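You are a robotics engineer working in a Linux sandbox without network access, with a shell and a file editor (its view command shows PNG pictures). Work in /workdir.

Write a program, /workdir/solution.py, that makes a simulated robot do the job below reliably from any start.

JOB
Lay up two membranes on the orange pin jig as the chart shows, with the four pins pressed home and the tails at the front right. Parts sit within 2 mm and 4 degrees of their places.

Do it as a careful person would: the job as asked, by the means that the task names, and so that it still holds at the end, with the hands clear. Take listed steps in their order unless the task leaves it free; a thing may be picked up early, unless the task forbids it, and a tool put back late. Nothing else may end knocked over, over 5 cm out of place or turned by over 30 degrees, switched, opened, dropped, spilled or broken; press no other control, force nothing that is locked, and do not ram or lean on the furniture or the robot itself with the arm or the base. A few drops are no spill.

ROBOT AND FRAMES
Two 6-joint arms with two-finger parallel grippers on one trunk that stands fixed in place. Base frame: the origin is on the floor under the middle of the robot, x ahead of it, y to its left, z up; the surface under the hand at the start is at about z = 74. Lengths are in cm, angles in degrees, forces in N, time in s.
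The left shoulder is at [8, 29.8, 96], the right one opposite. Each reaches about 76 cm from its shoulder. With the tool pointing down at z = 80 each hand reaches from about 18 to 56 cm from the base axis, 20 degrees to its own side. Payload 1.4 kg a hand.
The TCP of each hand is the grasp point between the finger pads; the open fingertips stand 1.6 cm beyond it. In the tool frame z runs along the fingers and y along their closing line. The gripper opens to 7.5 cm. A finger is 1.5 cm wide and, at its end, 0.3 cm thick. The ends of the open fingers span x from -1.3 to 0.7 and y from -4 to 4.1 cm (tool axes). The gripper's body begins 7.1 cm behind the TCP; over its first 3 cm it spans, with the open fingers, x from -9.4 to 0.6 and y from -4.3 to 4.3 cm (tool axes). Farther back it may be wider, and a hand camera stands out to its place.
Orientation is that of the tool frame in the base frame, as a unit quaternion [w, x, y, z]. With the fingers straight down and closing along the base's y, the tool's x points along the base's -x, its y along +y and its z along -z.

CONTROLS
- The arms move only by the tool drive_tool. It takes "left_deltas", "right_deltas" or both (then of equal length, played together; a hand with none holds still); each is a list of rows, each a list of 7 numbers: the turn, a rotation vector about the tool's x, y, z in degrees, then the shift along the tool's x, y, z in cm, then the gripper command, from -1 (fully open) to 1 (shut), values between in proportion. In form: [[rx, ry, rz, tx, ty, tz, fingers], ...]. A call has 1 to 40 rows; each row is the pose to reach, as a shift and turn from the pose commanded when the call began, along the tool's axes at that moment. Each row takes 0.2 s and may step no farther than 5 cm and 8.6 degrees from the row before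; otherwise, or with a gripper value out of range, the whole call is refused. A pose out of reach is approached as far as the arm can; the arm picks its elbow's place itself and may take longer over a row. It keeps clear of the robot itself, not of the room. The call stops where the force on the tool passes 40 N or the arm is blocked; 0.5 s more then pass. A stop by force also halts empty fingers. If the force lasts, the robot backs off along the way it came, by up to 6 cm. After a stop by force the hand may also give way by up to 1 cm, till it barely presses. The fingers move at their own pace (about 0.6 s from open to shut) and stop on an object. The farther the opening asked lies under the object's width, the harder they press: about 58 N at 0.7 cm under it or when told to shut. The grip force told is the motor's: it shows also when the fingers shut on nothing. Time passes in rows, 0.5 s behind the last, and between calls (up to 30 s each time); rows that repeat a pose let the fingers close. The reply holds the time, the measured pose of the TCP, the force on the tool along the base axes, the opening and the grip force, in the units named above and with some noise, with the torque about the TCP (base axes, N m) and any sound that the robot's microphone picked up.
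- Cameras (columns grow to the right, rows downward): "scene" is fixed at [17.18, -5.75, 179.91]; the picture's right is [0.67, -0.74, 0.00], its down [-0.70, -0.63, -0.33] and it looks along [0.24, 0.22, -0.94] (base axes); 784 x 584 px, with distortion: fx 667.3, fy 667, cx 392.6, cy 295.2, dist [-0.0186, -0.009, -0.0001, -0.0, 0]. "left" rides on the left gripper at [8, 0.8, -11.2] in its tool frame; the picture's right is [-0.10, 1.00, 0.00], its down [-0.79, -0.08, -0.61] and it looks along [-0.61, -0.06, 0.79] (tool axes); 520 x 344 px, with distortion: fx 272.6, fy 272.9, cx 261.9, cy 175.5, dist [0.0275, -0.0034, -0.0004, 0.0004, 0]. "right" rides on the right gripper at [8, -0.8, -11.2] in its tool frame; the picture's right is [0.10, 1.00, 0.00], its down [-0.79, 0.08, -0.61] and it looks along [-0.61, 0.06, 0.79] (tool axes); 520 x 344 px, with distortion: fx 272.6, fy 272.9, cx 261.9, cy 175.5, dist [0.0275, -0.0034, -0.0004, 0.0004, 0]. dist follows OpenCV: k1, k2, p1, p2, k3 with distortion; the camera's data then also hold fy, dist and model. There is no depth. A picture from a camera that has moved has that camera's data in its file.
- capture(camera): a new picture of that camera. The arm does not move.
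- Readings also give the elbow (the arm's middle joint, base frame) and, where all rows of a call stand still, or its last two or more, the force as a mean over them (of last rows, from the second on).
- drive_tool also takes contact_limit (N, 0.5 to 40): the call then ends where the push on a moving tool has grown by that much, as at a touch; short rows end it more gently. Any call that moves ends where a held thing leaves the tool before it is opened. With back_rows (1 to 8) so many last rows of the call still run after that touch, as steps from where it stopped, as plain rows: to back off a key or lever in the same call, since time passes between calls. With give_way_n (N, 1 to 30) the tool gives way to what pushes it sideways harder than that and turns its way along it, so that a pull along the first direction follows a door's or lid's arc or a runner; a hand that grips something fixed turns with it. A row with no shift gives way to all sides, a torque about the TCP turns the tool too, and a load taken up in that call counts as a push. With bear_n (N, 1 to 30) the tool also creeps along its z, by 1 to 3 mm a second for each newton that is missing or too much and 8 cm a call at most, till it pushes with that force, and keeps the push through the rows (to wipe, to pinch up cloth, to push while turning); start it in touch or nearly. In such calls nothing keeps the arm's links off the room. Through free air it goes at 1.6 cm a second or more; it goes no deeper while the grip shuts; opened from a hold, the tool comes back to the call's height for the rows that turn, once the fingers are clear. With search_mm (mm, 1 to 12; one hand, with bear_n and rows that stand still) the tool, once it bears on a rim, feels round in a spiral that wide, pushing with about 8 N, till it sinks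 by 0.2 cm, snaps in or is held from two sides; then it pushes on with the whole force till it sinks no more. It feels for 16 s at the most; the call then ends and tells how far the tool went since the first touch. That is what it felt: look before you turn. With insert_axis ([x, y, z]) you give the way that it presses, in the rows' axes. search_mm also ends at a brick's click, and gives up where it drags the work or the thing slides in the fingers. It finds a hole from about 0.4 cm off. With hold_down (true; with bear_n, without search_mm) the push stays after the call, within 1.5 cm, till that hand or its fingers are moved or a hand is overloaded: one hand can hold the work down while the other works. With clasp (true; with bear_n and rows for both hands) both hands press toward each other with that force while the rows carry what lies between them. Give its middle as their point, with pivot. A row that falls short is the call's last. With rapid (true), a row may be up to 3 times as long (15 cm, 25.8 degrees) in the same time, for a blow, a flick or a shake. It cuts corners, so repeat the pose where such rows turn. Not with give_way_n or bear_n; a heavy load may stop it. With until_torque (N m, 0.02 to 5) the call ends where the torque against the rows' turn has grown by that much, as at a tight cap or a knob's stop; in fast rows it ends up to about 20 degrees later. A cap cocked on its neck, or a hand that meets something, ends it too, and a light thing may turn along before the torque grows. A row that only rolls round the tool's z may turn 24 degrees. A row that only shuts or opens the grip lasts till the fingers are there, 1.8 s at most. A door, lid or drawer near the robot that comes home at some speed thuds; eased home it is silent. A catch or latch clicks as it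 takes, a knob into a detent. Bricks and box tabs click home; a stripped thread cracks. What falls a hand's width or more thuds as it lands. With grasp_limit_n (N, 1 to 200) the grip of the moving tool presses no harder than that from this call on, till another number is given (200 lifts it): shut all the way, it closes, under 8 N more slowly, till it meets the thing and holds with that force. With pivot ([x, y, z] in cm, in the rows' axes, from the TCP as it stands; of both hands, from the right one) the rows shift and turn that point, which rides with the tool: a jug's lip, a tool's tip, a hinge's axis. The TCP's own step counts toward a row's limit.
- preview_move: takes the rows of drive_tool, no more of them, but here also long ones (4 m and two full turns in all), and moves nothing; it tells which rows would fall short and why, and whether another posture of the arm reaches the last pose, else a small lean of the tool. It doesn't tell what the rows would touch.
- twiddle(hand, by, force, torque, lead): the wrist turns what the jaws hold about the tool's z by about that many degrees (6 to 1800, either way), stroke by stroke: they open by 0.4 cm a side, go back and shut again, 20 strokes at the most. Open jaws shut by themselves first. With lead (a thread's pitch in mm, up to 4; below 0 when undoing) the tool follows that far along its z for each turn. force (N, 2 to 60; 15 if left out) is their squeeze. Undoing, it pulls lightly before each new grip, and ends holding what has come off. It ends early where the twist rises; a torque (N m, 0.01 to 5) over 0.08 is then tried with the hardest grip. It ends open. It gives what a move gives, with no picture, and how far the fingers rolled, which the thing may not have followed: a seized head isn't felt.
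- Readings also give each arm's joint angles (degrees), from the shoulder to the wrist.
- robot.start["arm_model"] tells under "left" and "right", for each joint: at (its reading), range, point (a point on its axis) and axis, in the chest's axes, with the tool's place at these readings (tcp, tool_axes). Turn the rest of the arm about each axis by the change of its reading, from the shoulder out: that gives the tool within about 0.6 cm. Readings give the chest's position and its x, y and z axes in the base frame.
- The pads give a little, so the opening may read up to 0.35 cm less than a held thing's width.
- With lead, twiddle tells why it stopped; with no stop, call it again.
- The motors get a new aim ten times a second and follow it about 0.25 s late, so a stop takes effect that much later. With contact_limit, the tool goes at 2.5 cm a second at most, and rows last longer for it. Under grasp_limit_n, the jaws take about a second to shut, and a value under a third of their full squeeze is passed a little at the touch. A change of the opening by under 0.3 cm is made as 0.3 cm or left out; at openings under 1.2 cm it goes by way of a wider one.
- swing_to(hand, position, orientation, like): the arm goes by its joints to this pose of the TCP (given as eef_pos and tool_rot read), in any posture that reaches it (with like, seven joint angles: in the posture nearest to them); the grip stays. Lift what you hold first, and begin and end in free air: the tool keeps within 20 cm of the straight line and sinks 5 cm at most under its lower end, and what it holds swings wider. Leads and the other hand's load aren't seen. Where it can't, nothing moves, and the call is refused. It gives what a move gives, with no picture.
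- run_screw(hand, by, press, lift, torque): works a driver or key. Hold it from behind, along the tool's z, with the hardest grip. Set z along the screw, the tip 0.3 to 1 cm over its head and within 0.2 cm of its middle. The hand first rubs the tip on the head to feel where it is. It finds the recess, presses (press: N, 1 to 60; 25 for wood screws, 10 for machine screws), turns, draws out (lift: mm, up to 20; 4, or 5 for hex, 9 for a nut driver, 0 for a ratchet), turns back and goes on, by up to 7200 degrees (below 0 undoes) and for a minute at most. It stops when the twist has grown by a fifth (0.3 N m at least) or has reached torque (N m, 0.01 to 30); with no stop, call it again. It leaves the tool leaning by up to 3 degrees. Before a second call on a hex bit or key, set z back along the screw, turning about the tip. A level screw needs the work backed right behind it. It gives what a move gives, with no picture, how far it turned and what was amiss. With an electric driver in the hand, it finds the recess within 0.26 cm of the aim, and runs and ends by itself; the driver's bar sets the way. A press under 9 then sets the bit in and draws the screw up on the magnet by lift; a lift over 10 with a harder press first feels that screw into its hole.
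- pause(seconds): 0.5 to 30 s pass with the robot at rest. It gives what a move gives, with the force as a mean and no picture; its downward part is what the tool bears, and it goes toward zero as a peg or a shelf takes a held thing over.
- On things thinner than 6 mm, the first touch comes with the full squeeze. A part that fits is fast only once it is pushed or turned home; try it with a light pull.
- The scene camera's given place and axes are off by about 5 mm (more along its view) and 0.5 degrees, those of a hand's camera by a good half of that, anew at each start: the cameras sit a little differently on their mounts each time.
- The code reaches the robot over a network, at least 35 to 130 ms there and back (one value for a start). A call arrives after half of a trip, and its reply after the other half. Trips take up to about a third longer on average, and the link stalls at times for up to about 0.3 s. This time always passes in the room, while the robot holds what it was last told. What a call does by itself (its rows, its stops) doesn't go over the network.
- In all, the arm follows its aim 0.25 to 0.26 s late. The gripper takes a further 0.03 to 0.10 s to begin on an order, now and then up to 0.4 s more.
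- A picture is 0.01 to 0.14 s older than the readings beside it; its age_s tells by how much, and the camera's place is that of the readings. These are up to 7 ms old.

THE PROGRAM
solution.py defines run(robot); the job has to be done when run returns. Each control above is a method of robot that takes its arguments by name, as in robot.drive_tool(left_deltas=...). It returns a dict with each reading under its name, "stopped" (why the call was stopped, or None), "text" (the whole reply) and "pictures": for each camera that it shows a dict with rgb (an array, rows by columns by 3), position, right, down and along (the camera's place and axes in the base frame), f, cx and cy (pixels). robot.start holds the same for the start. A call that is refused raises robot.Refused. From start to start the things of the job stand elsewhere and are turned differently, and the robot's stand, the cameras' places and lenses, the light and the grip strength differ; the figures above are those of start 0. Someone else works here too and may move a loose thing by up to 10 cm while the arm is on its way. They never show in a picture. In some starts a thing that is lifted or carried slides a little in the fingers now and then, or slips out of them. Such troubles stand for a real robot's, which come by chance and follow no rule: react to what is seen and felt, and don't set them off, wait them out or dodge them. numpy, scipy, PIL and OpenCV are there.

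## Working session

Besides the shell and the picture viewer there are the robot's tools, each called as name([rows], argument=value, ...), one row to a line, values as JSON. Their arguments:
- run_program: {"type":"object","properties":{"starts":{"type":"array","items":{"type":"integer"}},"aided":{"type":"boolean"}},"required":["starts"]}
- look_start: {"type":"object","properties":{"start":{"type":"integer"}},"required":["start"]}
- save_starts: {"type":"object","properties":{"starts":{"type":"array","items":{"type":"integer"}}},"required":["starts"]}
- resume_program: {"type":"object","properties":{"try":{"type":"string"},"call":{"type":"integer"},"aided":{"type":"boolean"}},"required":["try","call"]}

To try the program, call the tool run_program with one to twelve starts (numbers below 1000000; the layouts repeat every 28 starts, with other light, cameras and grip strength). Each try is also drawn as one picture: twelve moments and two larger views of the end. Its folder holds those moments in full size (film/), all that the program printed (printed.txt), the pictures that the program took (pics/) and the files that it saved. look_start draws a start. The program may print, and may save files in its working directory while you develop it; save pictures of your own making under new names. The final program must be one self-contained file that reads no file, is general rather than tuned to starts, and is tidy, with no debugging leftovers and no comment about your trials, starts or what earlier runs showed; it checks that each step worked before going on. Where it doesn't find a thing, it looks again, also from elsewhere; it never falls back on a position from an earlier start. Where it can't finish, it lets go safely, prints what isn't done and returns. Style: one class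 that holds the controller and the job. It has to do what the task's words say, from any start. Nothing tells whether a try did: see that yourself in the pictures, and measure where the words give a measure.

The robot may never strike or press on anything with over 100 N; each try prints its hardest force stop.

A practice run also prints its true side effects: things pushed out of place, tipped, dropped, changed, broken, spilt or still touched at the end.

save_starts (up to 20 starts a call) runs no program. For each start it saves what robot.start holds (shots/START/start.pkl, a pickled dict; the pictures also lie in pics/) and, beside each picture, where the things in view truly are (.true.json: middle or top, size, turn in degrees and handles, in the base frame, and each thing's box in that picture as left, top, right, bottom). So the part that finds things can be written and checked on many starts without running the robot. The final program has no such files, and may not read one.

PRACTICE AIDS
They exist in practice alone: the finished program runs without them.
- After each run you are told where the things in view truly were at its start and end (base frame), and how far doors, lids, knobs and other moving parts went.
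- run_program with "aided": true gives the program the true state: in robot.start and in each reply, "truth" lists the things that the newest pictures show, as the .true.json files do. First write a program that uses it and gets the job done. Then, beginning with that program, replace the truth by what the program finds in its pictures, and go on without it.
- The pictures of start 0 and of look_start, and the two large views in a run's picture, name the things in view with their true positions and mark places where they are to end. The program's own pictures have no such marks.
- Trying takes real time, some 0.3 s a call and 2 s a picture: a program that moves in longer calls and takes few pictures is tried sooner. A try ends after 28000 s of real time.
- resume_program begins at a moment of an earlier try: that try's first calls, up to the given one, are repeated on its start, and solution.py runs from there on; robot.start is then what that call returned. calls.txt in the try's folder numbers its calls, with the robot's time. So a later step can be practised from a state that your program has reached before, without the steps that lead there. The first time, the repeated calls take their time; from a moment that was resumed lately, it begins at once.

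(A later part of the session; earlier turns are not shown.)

run_program(starts=[114,142,165,170], aided=true)

```text
start 114: the program ran to its end; ended at 886 s after 637 calls; force stops 0; side effects: none; picture: runs/056_start114/film.png
truly, at the start (base frame, cm): pin jig middle [52.9, 2.2, 74.6], turned 103.0 degrees; clear keypad film middle [37.5, 29.6, 76.0], turned -83.0 degrees; green keypad film middle [46.4, 30.6, 76.0], turned -83.0 degrees; white spacer film middle [55.2, 33.6, 76.0], turned -83.0 degrees; white spacer film middle [33.4, -27.0, 76.0], turned -83.0 degrees; clear keypad film middle [42.6, -27.8, 76.0], turned -83.0 degrees; green keypad film middle [51.5, -26.7, 76.0], turned -83.0 degrees; register pin middle [32.2, 10.4, 75.7], turned -82.0 degrees; register pin middle [32.7, 7.1, 75.7], turned -82.0 degrees; register pin middle [33.2, 3.7, 75.7], turned -82.0 degrees; register pin middle [36.8, -9.1, 75.5], turned -173.0 degrees; pin block middle [32.9, 5.4, 74.6], turned -82.0 degrees; film rest middle [42.3, -25.9, 75.0], turned -83.0 degrees; film rest middle [46.2, 32.5, 75.0], turned -83.0 degrees
truly, at the end (base frame, cm): pin jig middle [52.5, 2.9, 74.6], turned -83.0 degrees; clear keypad film middle [56.8, 2.7, 75.4], turned -83.0 degrees; green keypad film middle [56.7, 2.7, 75.2], turned -83.0 degrees; white spacer film middle [56.6, 4.6, 75.3], turned -83.0 degrees; white spacer film middle [48.2, 3.6, 75.3], turned -83.0 degrees; clear keypad film middle [48.5, 1.7, 75.4], turned -83.0 degrees; green keypad film middle [48.5, 1.7, 75.2], turned -83.0 degrees; register pin middle [48.5, 11.6, 75.7], turned 105.0 degrees; register pin middle [58.8, -3.1, 75.7], turned 59.0 degrees; register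 pin middle [56.9, 12.6, 75.7], turned 113.0 degrees; register pin middle [50.5, -4.1, 75.7], turned 26.0 degrees; film rest middle [46.2, 32.5, 75.0], turned -83.0 degrees; film rest middle [42.3, -25.9, 75.0], turned -83.0 degrees

start 142: the program ran to its end; ended at 796 s after 586 calls; force stops 0; side effects: none; picture: runs/056_start142/film.png
truly, at the start (base frame, cm): pin jig middle [52.9, 2.2, 74.6], turned 103.0 degrees; clear keypad film middle [37.5, 29.6, 76.0], turned -83.0 degrees; green keypad film middle [46.4, 30.6, 76.0], turned -83.0 degrees; white spacer film middle [55.2, 33.6, 76.0], turned -83.0 degrees; white spacer film middle [33.4, -27.0, 76.0], turned -83.0 degrees; clear keypad film middle [42.6, -27.8, 76.0], turned -83.0 degrees; green keypad film middle [51.5, -26.7, 76.0], turned -83.0 degrees; register pin middle [32.2, 10.4, 75.7], turned -82.0 degrees; register pin middle [32.7, 7.1, 75.7], turned -82.0 degrees; register pin middle [33.2, 3.7, 75.7], turned -82.0 degrees; register pin middle [36.8, -9.1, 75.5], turned -173.0 degrees; pin block middle [32.9, 5.4, 74.6], turned -82.0 degrees; film rest middle [46.2, 32.5, 75.0], turned -83.0 degrees; film rest middle [42.3, -25.9, 75.0], turned -83.0 degrees
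truly, at the end (base frame, cm): pin jig middle [52.4, 4.0, 74.6], turned -90.0 degrees; clear keypad film middle [56.6, 3.2, 75.4], turned -90.0 degrees; green keypad film middle [56.6, 3.2, 75.2], turned -90.0 degrees; white spacer film middle [56.6, 5.1, 75.3], turned -90.0 degrees; white spacer film middle [48.3, 5.2, 75.3], turned -91.0 degrees; clear keypad film middle [48.3, 3.3, 75.4], turned -91.0 degrees; green keypad film middle [48.2, 3.3, 75.2], turned -91.0 degrees; register pin middle [57.9, -2.8, 75.7], turned 48.0 degrees; register pin middle [58.0, 13.0, 75.7], turned 103.0 degrees; register pin middle [49.6, 13.1, 75.7], turned 82.0 degrees; register pin middle [49.5, -2.7, 75.7], turned 19.0 degrees; film rest middle [46.2, 32.5, 75.0], turned -83.0 degrees; film rest middle [42.3, -25.9, 75.0], turned -83.0 degrees

start 165: the program ran to its end; ended at 659 s after 487 calls; force stops 0; side effects: none; picture: runs/056_start165/film.png
truly, at the start (base frame, cm): pin jig middle [47.1, 5.0, 74.6], turned 92.0 degrees; clear keypad film middle [34.7, 33.6, 76.0], turned -89.0 degrees; green keypad film middle [43.7, 33.7, 76.0], turned -89.0 degrees; white spacer film middle [52.7, 35.7, 76.0], turned -89.0 degrees; white spacer film middle [35.6, -22.4, 76.0], turned -82.0 degrees; clear keypad film middle [44.8, -23.0, 76.0], turned -82.0 degrees; green keypad film middle [53.7, -21.7, 76.0], turned -82.0 degrees; register pin middle [34.0, 9.5, 75.5], turned -38.0 degrees; register pin middle [33.2, 0.4, 75.7], turned -86.0 degrees; register pin middle [33.4, -3.0, 75.7], turned -86.0 degrees; register pin middle [33.7, -6.4, 75.7], turned -86.0 degrees; film rest middle [44.6, -21.1, 75.0], turned -82.0 degrees; pin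 block middle [33.3, -1.3, 74.6], turned -86.0 degrees; film rest middle [43.7, 35.6, 75.0], turned -89.0 degrees; lay-up chart middle [76.2, -5.7, 87.3], turned -92.0 degrees
truly, at the end (base frame, cm): pin jig middle [47.3, 6.0, 74.6], turned -89.0 degrees; clear keypad film middle [51.5, 5.3, 75.4], turned -89.0 degrees; green keypad film middle [51.4, 5.4, 75.2], turned -89.0 degrees; white spacer film middle [51.5, 7.2, 75.3], turned -89.0 degrees; white spacer film middle [43.0, 7.1, 75.3], turned -89.0 degrees; clear keypad film middle [43.1, 5.2, 75.4], turned -89.0 degrees; green keypad film middle [43.1, 5.3, 75.2], turned -89.0 degrees; register pin middle [44.5, -0.8, 75.7], turned 154.0 degrees; register pin middle [52.9, -0.7, 75.7], turned 71.0 degrees; register pin middle [44.3, 15.1, 75.7], turned 108.0 degrees; register pin middle [52.7, 15.1, 75.7], turned 117.0 degrees; film rest middle [43.7, 35.6, 75.0], turned -89.0 degrees; film rest middle [44.6, -21.1, 75.0], turned -82.0 degrees

start 170: the program ran to its end; ended at 810 s after 616 calls; force stops 0; side effects: none; picture: runs/056_start170/film.png
truly, at the start (base frame, cm): pin jig middle [52.9, 2.2, 74.6], turned 103.0 degrees; clear keypad film middle [37.5, 29.6, 76.0], turned -83.0 degrees; green keypad film middle [46.4, 30.6, 76.0], turned -83.0 degrees; white spacer film middle [55.2, 33.6, 76.0], turned -83.0 degrees; white spacer film middle [33.4, -27.0, 76.0], turned -83.0 degrees; clear keypad film middle [42.6, -27.8, 76.0], turned -83.0 degrees; green keypad film middle [51.5, -26.7, 76.0], turned -83.0 degrees; register pin middle [32.2, 10.4, 75.7], turned -82.0 degrees; register pin middle [32.7, 7.1, 75.7], turned -82.0 degrees; register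 pin middle [33.2, 3.7, 75.7], turned -82.0 degrees; register pin middle [36.8, -9.1, 75.5], turned -173.0 degrees; pin block middle [32.9, 5.4, 74.6], turned -82.0 degrees; film rest middle [46.2, 32.5, 75.0], turned -83.0 degrees; film rest middle [42.3, -25.9, 75.0], turned -83.0 degrees
truly, at the end (base frame, cm): pin jig middle [49.7, 2.3, 74.6], turned -91.0 degrees; clear keypad film middle [53.9, 1.4, 75.4], turned -92.0 degrees; green keypad film middle [53.9, 1.5, 75.2], turned -91.0 degrees; white spacer film middle [54.0, 3.4, 75.3], turned -91.0 degrees; white spacer film middle [45.5, 3.6, 75.3], turned -92.0 degrees; clear keypad film middle [45.5, 1.6, 75.4], turned -92.0 degrees; green keypad film middle [45.5, 1.7, 75.2], turned -92.0 degrees; register pin middle [55.1, -4.6, 75.7], turned 46.0 degrees; register pin middle [55.5, 11.2, 75.7], turned 102.0 degrees; register pin middle [47.1, 11.4, 75.7], turned 102.0 degrees; register pin middle [46.7, -4.4, 75.7], turned 22.0 degrees; film rest middle [46.2, 32.5, 75.0], turned -83.0 degrees; film rest middle [42.3, -25.9, 75.0], turned -83.0 degrees
```

run_program(starts=[123,124,125,126,127,128,129,130,131,132,133,134], aided=true)

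```text
start 123: the program ran to its end; ended at 843 s after 567 calls; force stops 0; side effects: none; picture: runs/057_start123/film.png
truly, at the start (base frame, cm): pin jig middle [43.5, 14.0, 74.6], turned -90.0 degrees; clear keypad film middle [28.2, 40.8, 76.0], turned -81.0 degrees; green keypad film middle [37.1, 42.3, 76.0], turned -81.0 degrees; white spacer film middle [45.7, 45.6, 76.0], turned -81.0 degrees; white spacer film middle [32.5, -10.6, 76.0], turned -116.0 degrees; clear keypad film middle [39.8, -16.3, 76.0], turned -116.0 degrees; green keypad film middle [47.9, -20.2, 76.0], turned -116.0 degrees; register pin middle [26.6, 23.0, 75.7], turned -90.0 degrees; register pin middle [26.6, 19.6, 75.7], turned -90.0 degrees; register pin middle [26.6, 16.2, 75.7], turned -90.0 degrees; register pin middle [26.6, 12.8, 75.7], turned -90.0 degrees; film rest middle [40.6, -14.6, 75.0], turned -116.0 degrees; pin block middle [26.6, 17.9, 74.6], turned -90.0 degrees; film rest middle [36.8, 44.2, 75.0], turned -81.0 degrees; lay-up chart middle [71.2, 22.9, 87.3], turned -92.0 degrees
truly, at the end (base frame, cm): pin jig middle [39.6, 15.1, 74.6], turned -92.0 degrees; clear keypad film middle [28.2, 40.8, 76.0], turned -81.0 degrees; green keypad film middle [37.1, 42.3, 76.0], turned -81.0 degrees; white spacer film middle [45.7, 45.6, 76.0], turned -81.0 degrees; white spacer film middle [32.5, -10.6, 76.0], turned -116.0 degrees; clear keypad film middle [39.8, -16.3, 76.0], turned -116.0 degrees; green keypad film middle [47.9, -20.2, 76.0], turned -116.0 degrees; register pin middle [26.6, 23.0, 75.7], turned -90.0 degrees; register pin middle [26.6, 19.6, 75.7], turned -90.0 degrees; register pin middle [26.6, 16.2, 75.7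], turned -90.0 degrees; register pin middle [26.6, 12.8, 75.7], turned -90.0 degrees; film rest middle [36.8, 44.2, 75.0], turned -81.0 degrees; pin block middle [26.6, 17.9, 74.6], turned -90.0 degrees; film rest middle [40.6, -14.6, 75.0], turned -116.0 degrees; digital scale middle [59.8, -70.0, 96.9], turned -90.0 degrees
Stopped: a pin is out of reach
Not done: pins to press home: 4; green films to lay: 2; white films to lay: 2; clear films to lay: 2

start 124: the program ran to its end; ended at 377 s after 289 calls; force stops 0; side effects: none; picture: runs/057_start124/film.png
truly, at the start (base frame, cm): pin jig middle [48.5, 4.0, 74.6], turned -90.0 degrees; clear keypad film middle [32.8, 30.9, 76.0], turned -91.0 degrees; green keypad film middle [41.8, 30.8, 76.0], turned -91.0 degrees; white spacer film middle [50.8, 32.6, 76.0], turned -91.0 degrees; white spacer film middle [34.7, -25.1, 76.0], turned -100.0 degrees; clear keypad film middle [43.3, -28.5, 76.0], turned -100.0 degrees; green keypad film middle [52.1, -30.1, 76.0], turned -100.0 degrees; register pin middle [31.5, 7.1, 75.7], turned -94.0 degrees; register pin middle [31.3, 3.7, 75.7], turned -94.0 degrees; register pin middle [31.1, 0.3, 75.7], turned -94.0 degrees; register pin middle [30.9, -3.1, 75.7], turned -94.0 degrees; pin block middle [31.2, 2.0, 74.6], turned -94.0 degrees; film rest middle [43.6, -26.7, 75.0], turned -100.0 degrees; film rest middle [41.8, 32.7, 75.0], turned -91.0 degrees
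truly, at the end (base frame, cm): pin jig middle [49.7, 3.2, 74.6], turned -90.0 degrees; clear keypad film middle [53.9, 2.5, 75.4], turned -90.0 degrees; green keypad film middle [53.9, 2.5, 75.2], turned -90.0 degrees; white spacer film middle [54.0, 4.4, 75.3], turned -90.0 degrees; white spacer film middle [45.5, 4.4, 75.3], turned -90.0 degrees; clear keypad film middle [45.5, 2.5, 75.4], turned -90.0 degrees; green keypad film middle [45.5, 2.5, 75.2], turned -90.0 degrees; register pin middle [55.2, 12.3, 75.7], turned -101.0 degrees; register pin middle [55.2, -3.5, 75.7], turned -81.0 degrees; register pin middle [46.8, 12.3, 75.7], turned -112.0 degrees; register pin middle [46.8, -3.5, 75.7], turned -64.0 degrees; film rest middle [41.8, 32.7, 75.0], turned -91.0 degrees; film rest middle [43.6, -26.7, 75.0], turned -100.0 degrees

start 125: the program ran to its end; ended at 400 s after 290 calls; force stops 0; side effects: none; picture: runs/057_start125/film.png
truly, at the start (base frame, cm): pin jig middle [48.5, 4.0, 74.6], turned -90.0 degrees; clear keypad film middle [39.0, 32.7, 76.0], turned -75.0 degrees; green keypad film middle [47.7, 35.0, 76.0], turned -75.0 degrees; white spacer film middle [55.9, 39.2, 76.0], turned -75.0 degrees; white spacer film middle [35.2, -30.6, 76.0], turned -71.0 degrees; clear keypad film middle [44.4, -29.5, 76.0], turned -71.0 degrees; green keypad film middle [52.9, -26.6, 76.0], turned -71.0 degrees; register pin middle [32.8, 11.4, 75.7], turned -82.0 degrees; register pin middle [33.3, 8.1, 75.7], turned -82.0 degrees; register pin middle [33.8, 4.7, 75.7], turned -82.0 degrees; register pin middle [34.2, 1.4, 75.7], turned -82.0 degrees; pin block middle [33.5, 6.4, 74.6], turned -82.0 degrees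; film rest middle [43.7, -27.7, 75.0], turned -71.0 degrees; film rest middle [47.2, 36.9, 75.0], turned -75.0 degrees
truly, at the end (base frame, cm): pin jig middle [48.5, 4.0, 74.6], turned -90.0 degrees; clear keypad film middle [52.7, 3.3, 75.4], turned -90.0 degrees; green keypad film middle [52.7, 3.2, 75.2], turned -90.0 degrees; white spacer film middle [52.7, 5.2, 75.3], turned -90.0 degrees; white spacer film middle [44.3, 5.2, 75.3], turned -90.0 degrees; clear keypad film middle [44.3, 3.3, 75.4], turned -90.0 degrees; green keypad film middle [44.3, 3.3, 75.2], turned -90.0 degrees; register pin middle [54.0, 13.1, 75.7], turned -112.0 degrees; register pin middle [45.6, 13.1, 75.7], turned -111.0 degrees; register pin middle [45.6, -2.7, 75.7], turned -52.0 degrees; register pin middle [54.0, -2.7, 75.7], turned -71.0 degrees; film rest middle [47.2, 36.9, 75.0], turned -75.0 degrees; film rest middle [43.7, -27.7, 75.0], turned -71.0 degrees

start 126: the program ran to its end; ended at 373 s after 264 calls; force stops 0; side effects: none; picture: runs/057_start126/film.png
truly, at the start (base frame, cm): pin jig middle [43.5, 19.0, 74.6], turned -90.0 degrees; clear keypad film middle [35.3, 51.2, 76.0], turned -123.0 degrees; green keypad film middle [42.9, 46.3, 76.0], turned -123.0 degrees; white spacer film middle [51.5, 43.0, 76.0], turned -123.0 degrees; white spacer film middle [35.7, -6.4, 76.0], turned -102.0 degrees; clear keypad film middle [44.1, -10.1, 76.0], turned -102.0 degrees; green keypad film middle [52.9, -11.9, 76.0], turned -102.0 degrees; register pin middle [30.8, 29.1, 75.7], turned -98.0 degrees; register pin middle [30.3, 25.8, 75.7], turned -98.0 degrees; register pin middle [29.8, 22.4, 75.7], turned -98.0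 degrees; register pin middle [29.3, 19.0, 75.7], turned -98.0 degrees; film rest middle [43.9, 47.9, 75.0], turned -123.0 degrees; film rest middle [44.5, -8.2, 75.0], turned -102.0 degrees; pin block middle [30.0, 24.1, 74.6], turned -98.0 degrees; digital scale middle [59.8, -65.0, 96.9], turned -90.0 degrees
truly, at the end (base frame, cm): pin jig middle [43.5, 19.0, 74.6], turned -90.0 degrees; clear keypad film middle [39.3, 18.2, 75.4], turned -90.0 degrees; green keypad film middle [47.7, 18.3, 75.2], turned -90.0 degrees; white spacer film middle [39.4, 20.2, 75.3], turned -90.0 degrees; white spacer film middle [47.7, 20.1, 75.3], turned -90.0 degrees; clear keypad film middle [47.7, 18.2, 75.4], turned -90.0 degrees; green keypad film middle [39.3, 18.3, 75.2], turned -90.0 degrees; register pin middle [49.1, 28.1, 75.7], turned -99.0 degrees; register pin middle [49.0, 12.2, 75.7], turned -97.0 degrees; register pin middle [40.7, 28.1, 75.7], turned -72.0 degrees; register pin middle [40.6, 12.3, 75.7], turned -84.0 degrees; film rest middle [43.9, 47.9, 75.0], turned -123.0 degrees; pin block middle [29.9, 24.0, 74.6], turned -98.0 degrees; digital scale middle [59.8, -65.0, 96.9], turned -90.0 degrees

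start 127: the program ran to its end; ended at 403 s after 303 calls; force stops 0; side effects: none; picture: runs/057_start127/film.png
truly, at the start (base frame, cm): pin jig middle [48.5, 4.0, 74.6], turned -90.0 degrees; clear keypad film middle [44.9, 32.7, 76.0], turned -85.0 degrees; green keypad film middle [53.9, 33.5, 76.0], turned -85.0 degrees; white spacer film middle [62.7, 36.1, 76.0], turned -85.0 degrees; white spacer film middle [39.5, -27.3, 76.0], turned -71.0 degrees; clear keypad film middle [48.7, -26.3, 76.0], turned -71.0 degrees; green keypad film middle [57.2, -23.4, 76.0], turned -71.0 degrees; register pin middle [33.3, 0.5, 75.7], turned -101.0 degrees; register pin middle [32.7, -2.8, 75.7], turned -101.0 degrees; register pin middle [32.0, -6.2, 75.7], turned -101.0 degrees; register pin middle [31.4, -9.5, 75.7], turned -101.0 degrees; pin block middle [32.4, -4.5, 74.6], turned -101.0 degrees; film rest middle [48.1, -24.5, 75.0], turned -71.0 degrees; film rest middle [53.7, 35.4, 75.0], turned -85.0 degrees; lay-up chart middle [76.0, -2.0, 87.3], turned -93.0 degrees
truly, at the end (base frame, cm): pin jig middle [48.6, 3.9, 74.6], turned -90.0 degrees; clear keypad film middle [52.9, 3.2, 75.4], turned -90.0 degrees; green keypad film middle [52.8, 3.2, 75.2], turned -90.0 degrees; white spacer film middle [52.9, 5.1, 75.3], turned -90.0 degrees; white spacer film middle [44.5, 5.2, 75.3], turned -90.0 degrees; clear keypad film middle [44.4, 3.2, 75.4], turned -90.0 degrees; green keypad film middle [44.4, 3.2, 75.2], turned -90.0 degrees; register pin middle [54.2, 13.0, 75.7], turned -103.0 degrees; register pin middle [54.1, -2.8, 75.7], turned -101.0 degrees; register pin middle [45.8, 13.1, 75.7], turned -115.0 degrees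; register pin middle [45.7, -2.7, 75.7], turned -66.0 degrees; film rest middle [49.5, 34.7, 75.0], turned -85.0 degrees; film rest middle [48.1, -24.5, 75.0], turned -71.0 degrees

start 128: the program ran to its end; ended at 405 s after 280 calls; force stops 0; side effects: none; picture: runs/057_start128/film.png
truly, at the start (base frame, cm): pin jig middle [38.5, 9.0, 74.6], turned -90.0 degrees; clear keypad film middle [21.9, 37.1, 76.0], turned -96.0 degrees; green keypad film middle [30.9, 36.2, 76.0], turned -96.0 degrees; white spacer film middle [40.0, 37.2, 76.0], turned -96.0 degrees; white spacer film middle [24.1, -20.8, 76.0], turned -71.0 degrees; clear keypad film middle [33.2, -19.7, 76.0], turned -71.0 degrees; green keypad film middle [41.7, -16.8, 76.0], turned -71.0 degrees; register pin middle [22.2, 14.7, 75.7], turned -85.0 degrees; register pin middle [22.5, 11.3, 75.7], turned -85.0 degrees; register pin middle [22.8, 7.9, 75.7], turned -85.0 degrees; register pin middle [23.1, 4.5, 75.7], turned -85.0 degrees; film rest middle [32.6, -17.9, 75.0], turned -71.0 degrees; pin block middle [22.7, 9.6, 74.6], turned -85.0 degrees; film rest middle [31.1, 38.1, 75.0], turned -96.0 degrees; lay-up chart middle [60.8, 15.3, 87.3], turned -90.0 degrees
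truly, at the end (base frame, cm): pin jig middle [38.5, 9.0, 74.6], turned -90.0 degrees; clear keypad film middle [42.7, 8.3, 75.4], turned -90.0 degrees; green keypad film middle [42.7, 8.3, 75.2], turned -90.0 degrees; white spacer film middle [42.8, 10.2, 75.3], turned -90.0 degrees; white spacer film middle [34.3, 10.2, 75.3], turned -90.0 degrees; clear keypad film middle [34.3, 8.3, 75.4], turned -90.0 degrees; green keypad film middle [34.3, 8.3, 75.2], turned -90.0 degrees; register pin middle [35.6, 2.3, 75.7], turned -84.0 degrees; register pin middle [44.0, 18.1, 75.7], turned -23.0 degrees; register pin middle [35.6, 18.1, 75.7], turned -21.0 degrees; register pin middle [44.0, 2.3, 75.7], turned -33.0 degrees; film rest middle [31.0, 38.1, 75.0], turned -96.0 degrees; film rest middle [32.6, -17.9, 75.0], turned -71.0 degrees; door lever middle [-1.1, 77.2, 102.1], turned to -0.0 degrees (shut 0.0, open 40.0); pin block middle [22.7, 9.6, 74.6], turned -85.0 degrees; digital scale middle [54.8, -75.0, 96.9], turned -90.0 degrees
truly, parts that move: door lever turns from 0 (shut) to 40 (open) degrees: -0 at the start, -0 to -0 on the way, -0 at the end

start 129: the program ran to its end; ended at 356 s after 273 calls; force stops 0; side effects: none; picture: runs/057_start129/film.png
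truly, at the start (base frame, cm): pin jig middle [48.5, 4.0, 74.6], turned -90.0 degrees; clear keypad film middle [39.3, 31.9, 76.0], turned -86.0 degrees; green keypad film middle [48.2, 32.5, 76.0], turned -86.0 degrees; white spacer film middle [57.1, 35.1, 76.0], turned -86.0 degrees; white spacer film middle [32.7, -19.5, 76.0], turned -91.0 degrees; clear keypad film middle [41.6, -21.5, 76.0], turned -91.0 degrees; green keypad film middle [50.6, -21.6, 76.0], turned -91.0 degrees; register pin middle [31.5, 10.7, 75.7], turned -87.0 degrees; register pin middle [31.7, 7.3, 75.7], turned -87.0 degrees; register pin middle [31.9, 3.9, 75.7], turned -87.0 degrees; register pin middle [32.1, 0.5, 75.7], turned -87.0 degrees; pin block middle [31.8, 5.6, 74.6], turned -87.0 degrees; film rest middle [41.7, -19.6, 75.0], turned -91.0 degrees; film rest middle [48.1, 34.4, 75.0], turned -86.0 degrees
truly, at the end (base frame, cm): pin jig middle [48.5, 4.0, 74.6], turned -90.0 degrees; clear keypad film middle [52.8, 3.3, 75.4], turned -90.0 degrees; green keypad film middle [52.8, 3.2, 75.2], turned -90.0 degrees; white spacer film middle [44.4, 5.2, 75.3], turned -90.0 degrees; white spacer film middle [52.7, 5.1, 75.3], turned -90.0 degrees; clear keypad film middle [44.3, 3.2, 75.4], turned -90.0 degrees; green keypad film middle [44.3, 3.3, 75.2], turned -90.0 degrees; register pin middle [45.6, 13.1, 75.7], turned -103.0 degrees; register pin middle [54.0, 13.1, 75.7], turned -110.0 degrees; register pin middle [45.6, -2.7, 75.7], turned -62.0 degrees; register pin middle [54.1, -2.7, 75.7], turned -77.0 degrees; film rest middle [48.1, 34.4, 75.0], turned -86.0 degrees; film rest middle [41.7, -19.6, 75.0], turned -91.0 degrees

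start 130: the program ran to its end; ended at 374 s after 280 calls; force stops 0; side effects: none; picture: runs/057_start130/film.png
truly, at the start (base frame, cm): pin jig middle [43.5, 14.0, 74.6], turned -90.0 degrees; clear keypad film middle [34.4, 41.6, 76.0], turned -74.0 degrees; green keypad film middle [43.1, 44.0, 76.0], turned -74.0 degrees; white spacer film middle [51.2, 48.3, 76.0], turned -74.0 degrees; white spacer film middle [37.2, -11.0, 76.0], turned -102.0 degrees; clear keypad film middle [45.6, -14.8, 76.0], turned -102.0 degrees; green keypad film middle [54.4, -16.8, 76.0], turned -102.0 degrees; register pin middle [30.4, 18.9, 75.7], turned -102.0 degrees; register pin middle [29.7, 15.6, 75.7], turned -102.0 degrees; register pin middle [29.0, 12.2, 75.7], turned -102.0 degrees; register pin middle [28.3, 8.9, 75.7], turned -102.0 degrees; film rest middle [42.5, 45.9, 75.0], turned -74.0 degrees; pin block middle [29.4, 13.9, 74.6], turned -102.0 degrees; film rest middle [46.0, -13.0, 75.0], turned -102.0 degrees; lay-up chart middle [70.5, 21.7, 87.3], turned -90.0 degrees; digital scale middle [59.8, -70.0, 96.9], turned -90.0 degrees
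truly, at the end (base frame, cm): pin jig middle [43.5, 14.0, 74.6], turned -90.0 degrees; clear keypad film middle [47.8, 13.3, 75.4], turned -90.0 degrees; green keypad film middle [47.7, 13.3, 75.2], turned -90.0 degrees; white spacer film middle [39.4, 15.2, 75.3], turned -90.0 degrees; white spacer film middle [47.8, 15.2, 75.3], turned -90.0 degrees; clear keypad film middle [39.4, 13.3, 75.4], turned -90.0 degrees; green keypad film middle [39.3, 13.3, 75.2], turned -90.0 degrees; register pin middle [49.1, 23.1, 75.7], turned -88.0 degrees; register pin middle [49.1, 7.3, 75.7], turned -79.0 degrees; register pin middle [40.7, 23.1, 75.7], turned -58.0 degrees; register pin middle [40.6, 7.3, 75.7], turned -74.0 degrees; film rest middle [42.5, 45.9, 75.0], turned -74.0 degrees; digital scale tare button middle [51.2, -75.5, 97.9], slid to -0.0 (shut 0.0, open 0.2); pin block middle [29.2, 13.9, 74.6], turned -101.0 degrees; digital scale middle [59.8, -70.0, 96.9], turned -90.0 degrees
truly, parts that move: digital scale tare button slides from 0 (shut) to 2 (open) mm: -0 at the start, -0 to -0 on the way, -0 at the end

start 131: the program ran to its end; ended at 460 s after 327 calls; force stops 0; side effects: none; picture: runs/057_start131/film.png
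truly, at the start (base frame, cm): pin jig middle [48.5, 9.0, 74.6], turned -90.0 degrees; clear keypad film middle [41.1, 38.2, 76.0], turned -80.0 degrees; green keypad film middle [49.9, 39.8, 76.0], turned -80.0 degrees; white spacer film middle [58.5, 43.3, 76.0], turned -80.0 degrees; white spacer film middle [41.1, -21.7, 76.0], turned -91.0 degrees; clear keypad film middle [50.1, -23.7, 76.0], turned -91.0 degrees; green keypad film middle [59.1, -23.8, 76.0], turned -91.0 degrees; register pin middle [32.5, 18.6, 75.7], turned -84.0 degrees; register pin middle [32.9, 15.3, 75.7], turned -84.0 degrees; register pin middle [33.3, 11.9, 75.7], turned -84.0 degrees; register pin middle [33.6, 8.5, 75.7], turned -84.0 degrees; pin block middle [33.1, 13.6, 74.6], turned -84.0 degrees; film rest middle [50.1, -21.8, 75.0], turned -91.0 degrees; film rest middle [49.6, 41.7, 75.0], turned -80.0 degrees
truly, at the end (base frame, cm): pin jig middle [48.7, 9.0, 74.6], turned -90.0 degrees; clear keypad film middle [52.9, 8.3, 75.4], turned -90.0 degrees; green keypad film middle [52.9, 8.4, 75.2], turned -90.0 degrees; white spacer film middle [52.9, 10.3, 75.3], turned -90.0 degrees; white spacer film middle [44.6, 10.2, 75.3], turned -90.0 degrees; clear keypad film middle [44.6, 8.4, 75.4], turned -90.0 degrees; green keypad film middle [44.6, 8.4, 75.2], turned -90.0 degrees; register pin middle [54.3, 18.1, 75.7], turned -99.0 degrees; register pin middle [54.2, 2.3, 75.7], turned -116.0 degrees; register pin middle [45.9, 18.2, 75.7], turned -95.0 degrees; register pin middle [45.8, 2.4, 75.7], turned -111.0 degrees; film rest middle [47.2, 41.1, 75.0], turned -80.0 degrees; door lever middle [8.9, 77.2, 102.1], turned to -0.0 degrees (shut 0.0, open 40.0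); pin block middle [33.1, 13.8, 74.6], turned -84.0 degrees; film rest middle [47.5, -22.4, 75.0], turned -91.0 degrees
truly, parts that move: door lever turns from 0 (shut) to 40 (open) degrees: -0 at the start, -0 to -0 on the way, -0 at the end

start 132: the program ran to its end; ended at 412 s after 284 calls; force stops 0; side effects: none; picture: runs/057_start132/film.png
truly, at the start (base frame, cm): pin jig middle [46.9, 6.0, 74.6], turned -76.0 degrees; clear keypad film middle [35.6, 36.1, 76.0], turned -100.0 degrees; green keypad film middle [44.4, 34.6, 76.0], turned -100.0 degrees; white spacer film middle [53.6, 34.9, 76.0], turned -100.0 degrees; white spacer film middle [35.6, -26.2, 76.0], turned -76.0 degrees; clear keypad film middle [44.8, -25.8, 76.0], turned -76.0 degrees; green keypad film middle [53.6, -23.7, 76.0], turned -76.0 degrees; register pin middle [30.1, 16.9, 75.7], turned -104.0 degrees; register pin middle [29.2, 13.6, 75.7], turned -104.0 degrees; register pin middle [28.4, 10.3, 75.7], turned -104.0 degrees; register pin middle [27.6, 7.0, 75.7], turned -104.0 degrees; pin block middle [28.8, 11.9, 74.6], turned -104.0 degrees; film rest middle [44.4, -24.0, 75.0], turned -76.0 degrees; film rest middle [44.8, 36.5, 75.0], turned -100.0 degrees; lay-up chart middle [72.3, 2.2, 87.3], turned -91.0 degrees
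truly, at the end (base frame, cm): pin jig middle [47.0, 5.9, 74.6], turned -76.0 degrees; clear keypad film middle [51.3, 6.3, 75.4], turned -76.0 degrees; green keypad film middle [51.3, 6.3, 75.2], turned -76.0 degrees; white spacer film middle [50.8, 8.1, 75.3], turned -76.0 degrees; white spacer film middle [42.7, 6.1, 75.3], turned -76.0 degrees; clear keypad film middle [43.1, 4.2, 75.4], turned -76.0 degrees; green keypad film middle [43.1, 4.3, 75.2], turned -76.0 degrees; register pin middle [50.2, 16.1, 75.7], turned -90.0 degrees; register pin middle [54.0, 0.8, 75.7], turned -81.0 degrees; register pin middle [42.0, 14.1, 75.7], turned -71.0 degrees; register pin middle [45.8, -1.3, 75.7], turned -80.0 degrees; film rest middle [44.8, 36.5, 75.0], turned -100.0 degrees; door lever middle [3.9, 72.2, 102.1], turned to -0.0 degrees (shut 0.0, open 40.0); film rest middle [44.4, -24.0, 75.0], turned -76.0 degrees; pin block middle [28.8, 11.9, 74.6], turned -104.0 degrees
truly, parts that move: door lever turns from 0 (shut) to 40 (open) degrees: -0 at the start, -0 to -0 on the way, -0 at the end

start 133: the program ran to its end; ended at 444 s after 360 calls; force stops 0; side effects: none; picture: runs/057_start133/film.png
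truly, at the start (base frame, cm): pin jig middle [53.5, 19.0, 74.6], turned -90.0 degrees; clear keypad film middle [43.9, 47.8, 76.0], turned -73.0 degrees; green keypad film middle [52.6, 50.4, 76.0], turned -73.0 degrees; white spacer film middle [60.7, 54.8, 76.0], turned -73.0 degrees; white spacer film middle [48.7, -11.5, 76.0], turned -94.0 degrees; clear keypad film middle [57.5, -14.1, 76.0], turned -94.0 degrees; green keypad film middle [66.5, -14.8, 76.0], turned -94.0 degrees; register pin middle [38.1, 15.4, 75.7], turned -86.0 degrees; register pin middle [38.3, 12.0, 75.7], turned -86.0 degrees; register pin middle [38.5, 8.6, 75.7], turned -86.0 degrees; register pin middle [38.8, 5.2, 75.7], turned -86.0 degrees; pin block middle [38.4, 10.3, 74.6], turned -86.0 degrees; film rest middle [52.0, 52.2, 75.0], turned -73.0 degrees
truly, at the end (base frame, cm): pin jig middle [51.6, 16.1, 74.6], turned -88.0 degrees; clear keypad film middle [55.8, 15.5, 75.4], turned -88.0 degrees; green keypad film middle [55.8, 15.5, 75.2], turned -88.0 degrees; white spacer film middle [47.4, 17.1, 75.3], turned -88.0 degrees; white spacer film middle [55.8, 17.4, 75.3], turned -88.0 degrees; clear keypad film middle [47.4, 15.3, 75.4], turned -88.0 degrees; green keypad film middle [47.3, 15.3, 75.2], turned -88.0 degrees; register pin middle [57.3, 9.5, 75.7], turned -109.0 degrees; register pin middle [56.8, 25.3, 75.7], turned -88.0 degrees; register pin middle [48.4, 25.1, 75.7], turned -81.0 degrees; register pin middle [48.9, 9.3, 75.7], turned -97.0 degrees; film rest middle [48.0, 50.2, 75.0], turned -74.0 degrees; pin block middle [38.4, 10.5, 74.6], turned -86.0 degrees

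start 134: the program ran to its end; ended at 340 s after 269 calls; force stops 0; side effects: none; picture: runs/057_start134/film.png
truly, at the start (base frame, cm): pin jig middle [48.5, 4.0, 74.6], turned -90.0 degrees; clear keypad film middle [41.3, 36.0, 76.0], turned -114.0 degrees; green keypad film middle [49.5, 32.3, 76.0], turned -114.0 degrees; white spacer film middle [58.5, 30.4, 76.0], turned -114.0 degrees; white spacer film middle [40.1, -22.3, 76.0], turned -121.0 degrees; clear keypad film middle [46.8, -28.5, 76.0], turned -121.0 degrees; green keypad film middle [54.6, -33.1, 76.0], turned -121.0 degrees; register pin middle [31.6, 5.0, 75.7], turned -73.0 degrees; register pin middle [32.6, 1.7, 75.7], turned -73.0 degrees; register pin middle [33.7, -1.5, 75.7], turned -73.0 degrees; register pin middle [34.7, -4.8, 75.7], turned -73.0 degrees; pin block middle [33.1, 0.1, 74.6], turned -73.0 degrees; film rest middle [50.3, 34.1, 75.0], turned -114.0 degrees; film rest middle [47.8, -26.8, 75.0], turned -121.0 degrees
truly, at the end (base frame, cm): pin jig middle [48.5, 4.0, 74.6], turned -90.0 degrees; clear keypad film middle [52.7, 3.3, 75.4], turned -90.0 degrees; green keypad film middle [52.6, 3.2, 75.2], turned -90.0 degrees; white spacer film middle [44.3, 5.2, 75.3], turned -90.0 degrees; white spacer film middle [52.7, 5.1, 75.3], turned -90.0 degrees; clear keypad film middle [44.3, 3.2, 75.4], turned -90.0 degrees; green keypad film middle [44.3, 3.3, 75.2], turned -90.0 degrees; register pin middle [54.0, 13.1, 75.7], turned -107.0 degrees; register pin middle [45.6, 13.1, 75.7], turned -108.0 degrees; register pin middle [45.6, -2.7, 75.7], turned -53.0 degrees; register pin middle [54.0, -2.7, 75.7], turned -73.0 degrees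; film rest middle [50.3, 34.1, 75.0], turned -114.0 degrees; film rest middle [47.8, -26.8, 75.0], turned -121.0 degrees
truly, parts that move: door lever turns from 0 (shut) to 40 (open) degrees: -0 at the start, -0 to -0 on the way, -0 at the end
```

View /workdir/runs/056_start114/film.png

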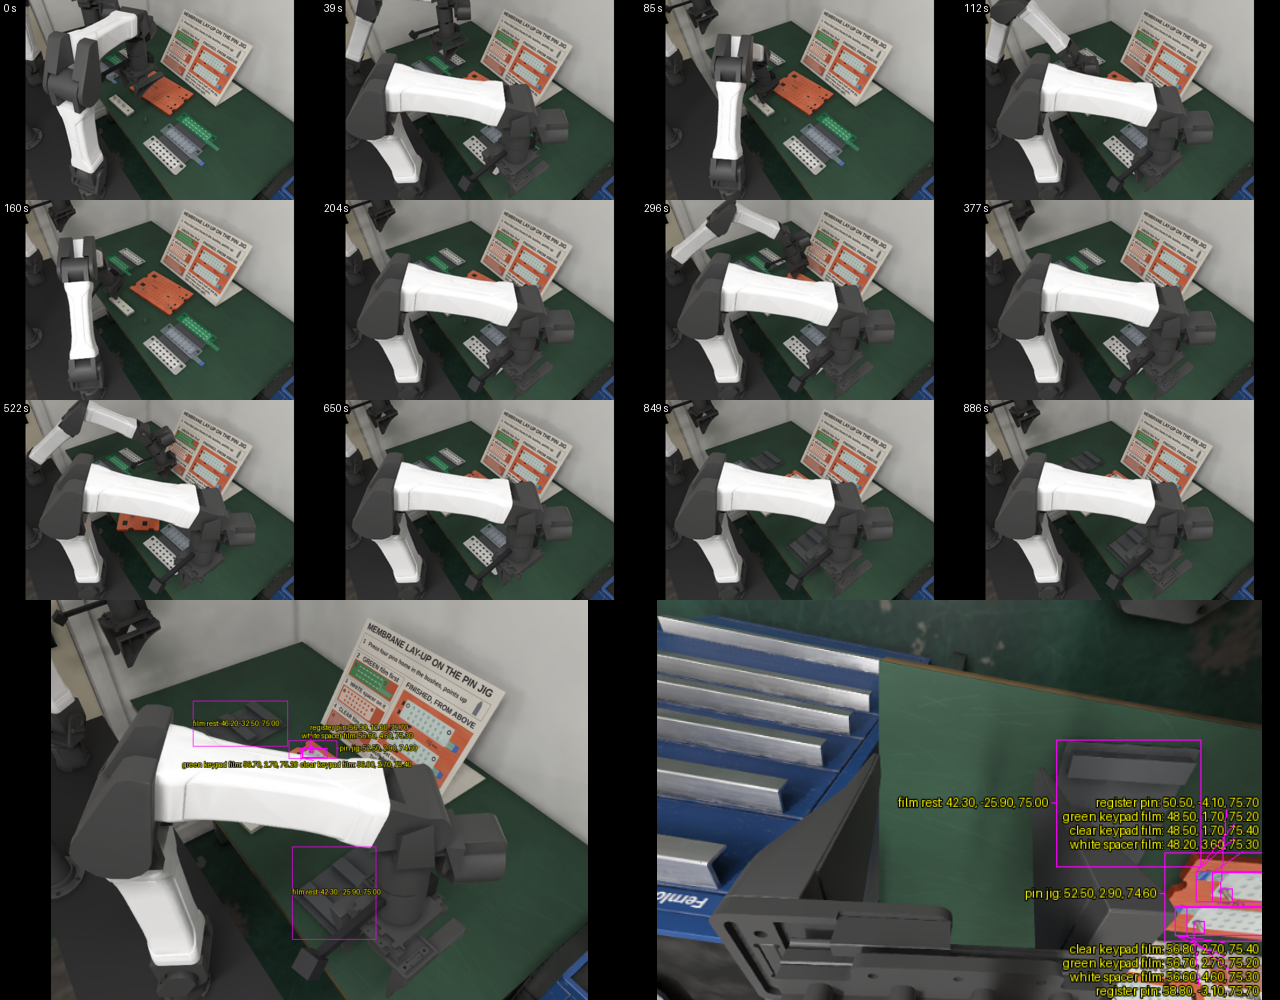

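```bash
cd /workdir && head -c 9000 runs/057_start123/out.txt
```

```text
3 survey jig (np.float64(1.0), np.float64(1.0), array([40.75, 13.84, 75.36]), -89.63673153174591)
3 survey white (np.float64(1.0), np.float64(1.0), array([42.62, 45.31, 76.16]), -80.32671532465189)
3 survey white (np.float64(0.74), np.float64(1.0), array([ 30.06, -10.71,  76.35]), -115.58535652277487)
3 survey green (np.float64(0.99), np.float64(1.0), array([33.81, 43.82, 76.25]), -80.42918233264534)
3 survey green (np.float64(0.89), np.float64(1.0), array([ 46.3 , -18.4 ,  76.05]), -115.52376437672987)
3 survey clear (np.float64(0.94), np.float64(1.0), array([24.79, 41.85, 76.95]), -80.42839865424307)
3 survey clear (np.float64(0.59), np.float64(1.0), array([ 37.96, -14.68,  76.66]), -115.48859056787073)
3 survey block (np.float64(0.99), np.float64(1.0), array([23.51, 17.18, 76.48]), 89.8047713792192)
5 survey clear (np.float64(0.94), np.float64(0.67), array([ 41.48, -11.93,  75.05]), -112.35243953038139)
8 measure right jig fit 0.98 n 420 [0.99 0.98 0.97 0.  ] tilt 4.6 d [-2.26 -0.77 -0.16] moved [0. 0. 0.] 0.0 at [40.75 13.84 75.2 ] -90
11 measure left jig fit 1.00 n 408 [1. 1. 1. 0.] tilt 2.8 d [-2.92 -0.39  0.13] moved [0. 0. 0.] -0.0 at [40.75 13.84 75.2 ] -90
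11 pin plan 0 block left 10 -5.1 0.5
13 measure left block fit 0.97 n 58 [1.   0.83 0.   0.  ] tilt 2.6 d [ 0.    0.   -0.39] moved [ 0.53 -0.05  0.  ] 0.8 at [23.56 17.71 75.2 ] 91
15 measure failed by tilt left block 0.6626506024096386 8.647113670029826
18 measure left block fit 0.95 n 115 [1.   0.77 0.   0.  ] tilt 1.6 d [0.   0.   0.33] moved [ 0.27 -0.13  0.  ] -0.1 at [23.69 17.98 75.2 ] 91
18 pin plan 0 block left 10 -5.1 0.7
20 measure failed left block (np.float64(0.4666666666666667), np.int64(49))
22 measure left block fit 0.74 n 95 [0.9  0.11 0.   0.  ] tilt 1.8 d [ 0.    0.   -5.97] moved [-8.76  8.32  0.  ] -0.0 at [15.45  9.14 75.2 ] 91
22 pin plan 0 block left 28 -5.1 2.8
26 measure failed left block (np.float64(0.47706422018348627), np.int64(52))
28 measure left block fit 0.82 n 94 [0.93 0.39 0.   0.  ] tilt 2.4 d [-0.    0.   -1.13] moved [-14.06 -10.48   0.  ] -25.0 at [26.05 -4.82 75.2 ] 65
28 pin plan 0 block left 10 5.1 -0.2
30 measure left block fit 0.78 n 99 [0.93 0.16 0.   0.  ] tilt 0.5 d [0.   0.   0.43] moved [-1.62 -1.82  0.  ] 0.4 at [27.03 -7.06 75.2 ] 66
32 measure left block fit 0.76 n 94 [0.91 0.16 0.   0.  ] tilt 1.5 d [0.   0.   1.37] moved [-0.45 -0.57  0.  ] -1.0 at [27.37 -7.7  75.2 ] 65
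34 measure left block fit 0.75 n 88 [0.89 0.2  0.   0.  ] tilt 2.1 d [0.   0.   0.75] moved [-0.06 -0.4   0.  ] -0.1 at [27.7  -7.92 75.2 ] 65
36 measure left block fit 0.72 n 83 [0.87 0.19 0.   0.  ] tilt 0.2 d [0.   0.   0.19] moved [ 0.2  -0.24  0.  ] 0.2 at [28.01 -7.85 75.2 ] 65
38 measure left block fit 0.73 n 84 [0.9  0.15 0.   0.  ] tilt 0.2 d [-0.    0.   -0.01] moved [ 0.05 -0.08  0.  ] 0.1 at [28.1  -7.84 75.2 ] 65
38 approached 4 -0.07 0.12 [ 0.17 -0.1   0.2 ] False [-4.0, 4.0, 0.0]
40 measure left block fit 0.79 n 88 [0.9  0.17 0.   0.  ] tilt 4.4 d [0.   0.   0.28] moved [-0.08  0.11  0.  ] -0.6 at [27.96 -7.86 75.2 ] 64
40 empty 0.0
42 pin plan 0 block left 10 1.7 -0.1
45 measure left block fit 0.75 n 95 [0.9  0.12 0.   0.  ] tilt 2.8 d [ 0.    0.   -1.73] moved [-0.43  1.26  0.  ] 0.0 at [26.65 -7.71 75.2 ] 65
47 measure left block fit 0.75 n 95 [0.91 0.08 0.   0.  ] tilt 2.4 d [0.   0.   1.13] moved [-0.25 -0.36  0.  ] -0.2 at [26.86 -8.09 75.2 ] 64
49 measure left block fit 0.74 n 86 [0.9  0.12 0.   0.  ] tilt 3.6 d [0.   0.   0.52] moved [-0.06 -0.69  0.  ] 0.5 at [27.46 -8.44 75.2 ] 65
51 measure left block fit 0.72 n 82 [0.89 0.08 0.   0.  ] tilt 2.6 d [ 0.    0.   -0.01] moved [-0.04 -0.08  0.  ] -0.7 at [27.51 -8.51 75.2 ] 64
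53 measure left block fit 0.74 n 84 [0.88 0.21 0.   0.  ] tilt 2.3 d [0.   0.   0.09] moved [ 0.01 -0.14  0.  ] 0.3 at [27.64 -8.57 75.2 ] 64
53 approached 4 -0.13 0.27 [ 0.72 -1.51  0.35] False [2.9, -4.9, -1.1]
55 measure left block fit 0.76 n 86 [0.87 0.17 0.   0.  ] tilt 0.2 d [ 0.    0.   -0.01] moved [-0.01  0.    0.  ] -0.0 at [27.63 -8.58 75.2 ] 64
55 empty 0.0
57 pin plan 0 block left 10 -1.7 -0.0
60 measure left block fit 0.86 n 83 [1.   0.28 0.   0.  ] tilt 1.9 d [0.   0.   1.05] moved [  0.58 -10.12   0.  ] 0.0 at [ 37.01 -12.43  75.2 ] 64
60 pin plan 0 block left 28 -1.7 1.6
62 measure left block fit 0.83 n 102 [0.99 0.2  0.   0.  ] tilt 2.2 d [-0.    0.    0.06] moved [-0.2  -0.21  0.  ] 0.2 at [ 37.11 -12.7   75.2 ] 65
64 measure left block fit 0.78 n 99 [0.95 0.08 0.   0.  ] tilt 5.8 d [0.   0.   0.51] moved [-0.33 -1.12  0.  ] 1.1 at [ 37.98 -13.49  75.2 ] 66
66 measure left block fit 0.80 n 94 [0.96 0.2  0.   0.  ] tilt 3.9 d [0.   0.   0.74] moved [ 0.38 -0.53  0.  ] -1.2 at [ 38.62 -13.36  75.2 ] 64
68 measure left block fit 0.72 n 84 [0.92 0.   0.   0.  ] tilt 2.9 d [0.   0.   0.07] moved [ 0.03 -0.43  0.  ] 1.2 at [ 39.03 -13.52  75.2 ] 66
70 measure left block fit 0.77 n 92 [0.96 0.04 0.   0.  ] tilt 3.3 d [-0.  0. -0.] moved [0.04 0.44 0.  ] -1.0 at [ 38.64 -13.31  75.2 ] 65
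70 approached 4 0.38 0.72 [-0.77  2.54 -0.4 ] True [-8.1, 10.9, 0.3]
70 pin plan 0 block left 28 -1.7 1.7
73 measure left block fit 0.71 n 71 [0.86 0.18 0.   0.  ] tilt 0.9 d [ 0.  -0.  -0.3] moved [0.09 0.34 0.  ] 1.0 at [ 38.38 -13.08  75.2 ] 66
75 measure left block fit 0.78 n 95 [0.89 0.33 0.   0.  ] tilt 1.7 d [ 0.   0.  -0.1] moved [-0.32  0.34  0.  ] -1.0 at [ 37.94 -13.23  75.2 ] 65
77 measure left block fit 0.77 n 90 [0.95 0.12 0.   0.  ] tilt 1.4 d [ 0.   -0.    0.55] moved [ 0.1  -0.78  0.  ] -0.0 at [ 38.68 -13.47  75.2 ] 65
79 measure left block fit 0.80 n 93 [0.96 0.21 0.   0.  ] tilt 0.9 d [ 0.    0.   -0.02] moved [0.21 0.02 0.  ] 0.0 at [ 38.76 -13.27  75.2 ] 65
81 measure left block fit 0.77 n 88 [0.96 0.08 0.   0.  ] tilt 1.2 d [ 0.    0.   -0.06] moved [ 0.01 -0.19  0.  ] 0.4 at [ 38.94 -13.34  75.2 ] 65
81 approached 4 -0.43 0.39 [ 0.08 -0.49  0.26] False [4.7, -6.0, -1.5]
83 measure left block fit 0.79 n 90 [0.95 0.05 0.   0.  ] tilt 0.2 d [-0.    0.    0.02] moved [-0.02  0.01  0.  ] 0.0 at [ 38.92 -13.36  75.2 ] 65
83 empty 0.0
85 pin plan 0 block left 35 -5.1 2.5
88 measure left block fit 0.75 n 48 [0.87 0.25 0.   0.  ] tilt 3.0 d [ 0.    0.   -1.55] moved [0.75 0.78 0.  ] -1.9 at [ 38.53 -12.35  75.2 ] 63
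90 measure left block fit 0.70 n 69 [0.88 0.16 0.   0.  ] tilt 1.8 d [ 0.   -0.    0.43] moved [-0.03  0.26  0.  ] 1.9 at [ 38.28 -12.26  75.2 ] 65
92 measure left block fit 0.73 n 77 [0.94 0.08 0.   0.  ] tilt 2.2 d [ 0.  -0.   0.3] moved [-0.31 -0.02  0.  ] -0.6 at [ 38.17 -12.55  75.2 ] 65
94 measure left block fit 0.73 n 74 [0.95 0.08 0.   0.  ] tilt 0.5 d [0.   0.   0.13] moved [ 0.03 -0.12  0.  ] 0.3 at [ 38.29 -12.57  75.2 ] 65
96 measure left block fit 0.74 n 75 [0.95 0.12 0.   0.  ] tilt 0.2 d [ 0.    0.   -0.03] moved [ 0.01 -0.04  0.  ] -0.5 at [ 38.33 -12.58  75.2 ] 64
96 approached 4 0.03 0.08 [-0.19  0.2  -0.38] False [-1.8, 2.5, 0.3]
98 measure left block fit 0.73 n 72 [0.89 0.11 0.   0.  ] tilt 0.8 d [ 0.    0.   -0.08] moved [-0.08  0.18  0.  ] 0.0 at [ 38.13 -12.58  75.2 ] 64
98 empty 0.0
103 measure left jig fit 1.00 n 168 [1. 1. 1. 0.] tilt 5.2 d [0.   0.   2.21] moved [-0.32  0.1   0.  ] -0.1 at [40.84 14.16 75.2 ] -90
103 stray [18.76 24.56 74.  ] 0.54
106 measure left jig fit 0.99 n 192 [1.   0.98 0.99 0.  ] tilt 0.8 d [ 0.   -0.    0.14] moved [-0.12 -0.22  0.  ] 0.4 at [40.62 14.28 75.2 ] -89
   # 107 drive_tool ["left hand out of reach, approached as far as the arm can: row 6 (row 6: the arm would meet the robot's body; short by 0.3 cm and 6.0 degrees)"]
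   # 108 drive_tool ["left hand out of reach, approached as far as the arm can: row 1 (row 1: the arm would meet the robot's body; short by 0.3 cm and 6.0 degrees)"]
   # 109 drive_tool ["left hand out of reach, approached as far as the arm can: row 1 (row 1: the arm would meet the robot's body; short by 0.3 cm and 6.0 degrees)"]
110 measure left jig fit 0.98 n 267 [1.   0.97 1.   0.  ] tilt 0.2 d [0.   0.   0.08] moved [0.06 0.17 0.  ] 0.0 at [40.79 14.23 75.2 ] -89
110 examine pin [0.04 0.04] [18.58 29.42 74.  ] 0
110 stray [18.79 28.8  74.  ] 0.51
113 measure left jig fit 0.99 n 155 [1.   0.97 0.98 0.  ] tilt 0.8 d [ 0.    0.   -0.08] moved [-0.   -0.29  0.  ] -0.1 at [40.5  14.23 75.2 ] -89
117 measure left jig fit 0.98 n 210 [1.   0.95 0.99 0.  ] tilt 0.6 d [0.   0.   0.21] moved [0.21 0.34 0.  ] 0.0 at [40.84 14.03 75.2 ] -89
117 examine fallen [-0.01  0.15] [18.74 25.2  74.  ] 106
119 measure left jig fit 0.99 n 384 [1.   1.   0.98 0.  ] tilt 1.0 d [ 0.    0.   -0.24] moved [ 0.15 -0.13  0.  ] -0.3 at [40.72 13.87 75.2 ] -90
119 stray [30.81  1.67 74.  ] 0.24
119 stray [27.15  6.14 74.  ] 0.39
121 measure left jig fit 1.00 n 358 [1. 1. 1. 0.] tilt 0.1 d [ 0.    0.   -0.02] moved [ 0.01 -0.05  0.  ] 0.2 at [40.67 13.86 75.2 ] -90
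121 stray [37.3  22.32 75.2 ] 0.25
121 stray [37.   -1.31 74.  ] 0.24
124 measure right jig fit 0.97 n 315 [1.   0.95 0.98 0.  ] tilt 0.4 d [ 0.    0.   -0.24] moved [ 0.19 
```

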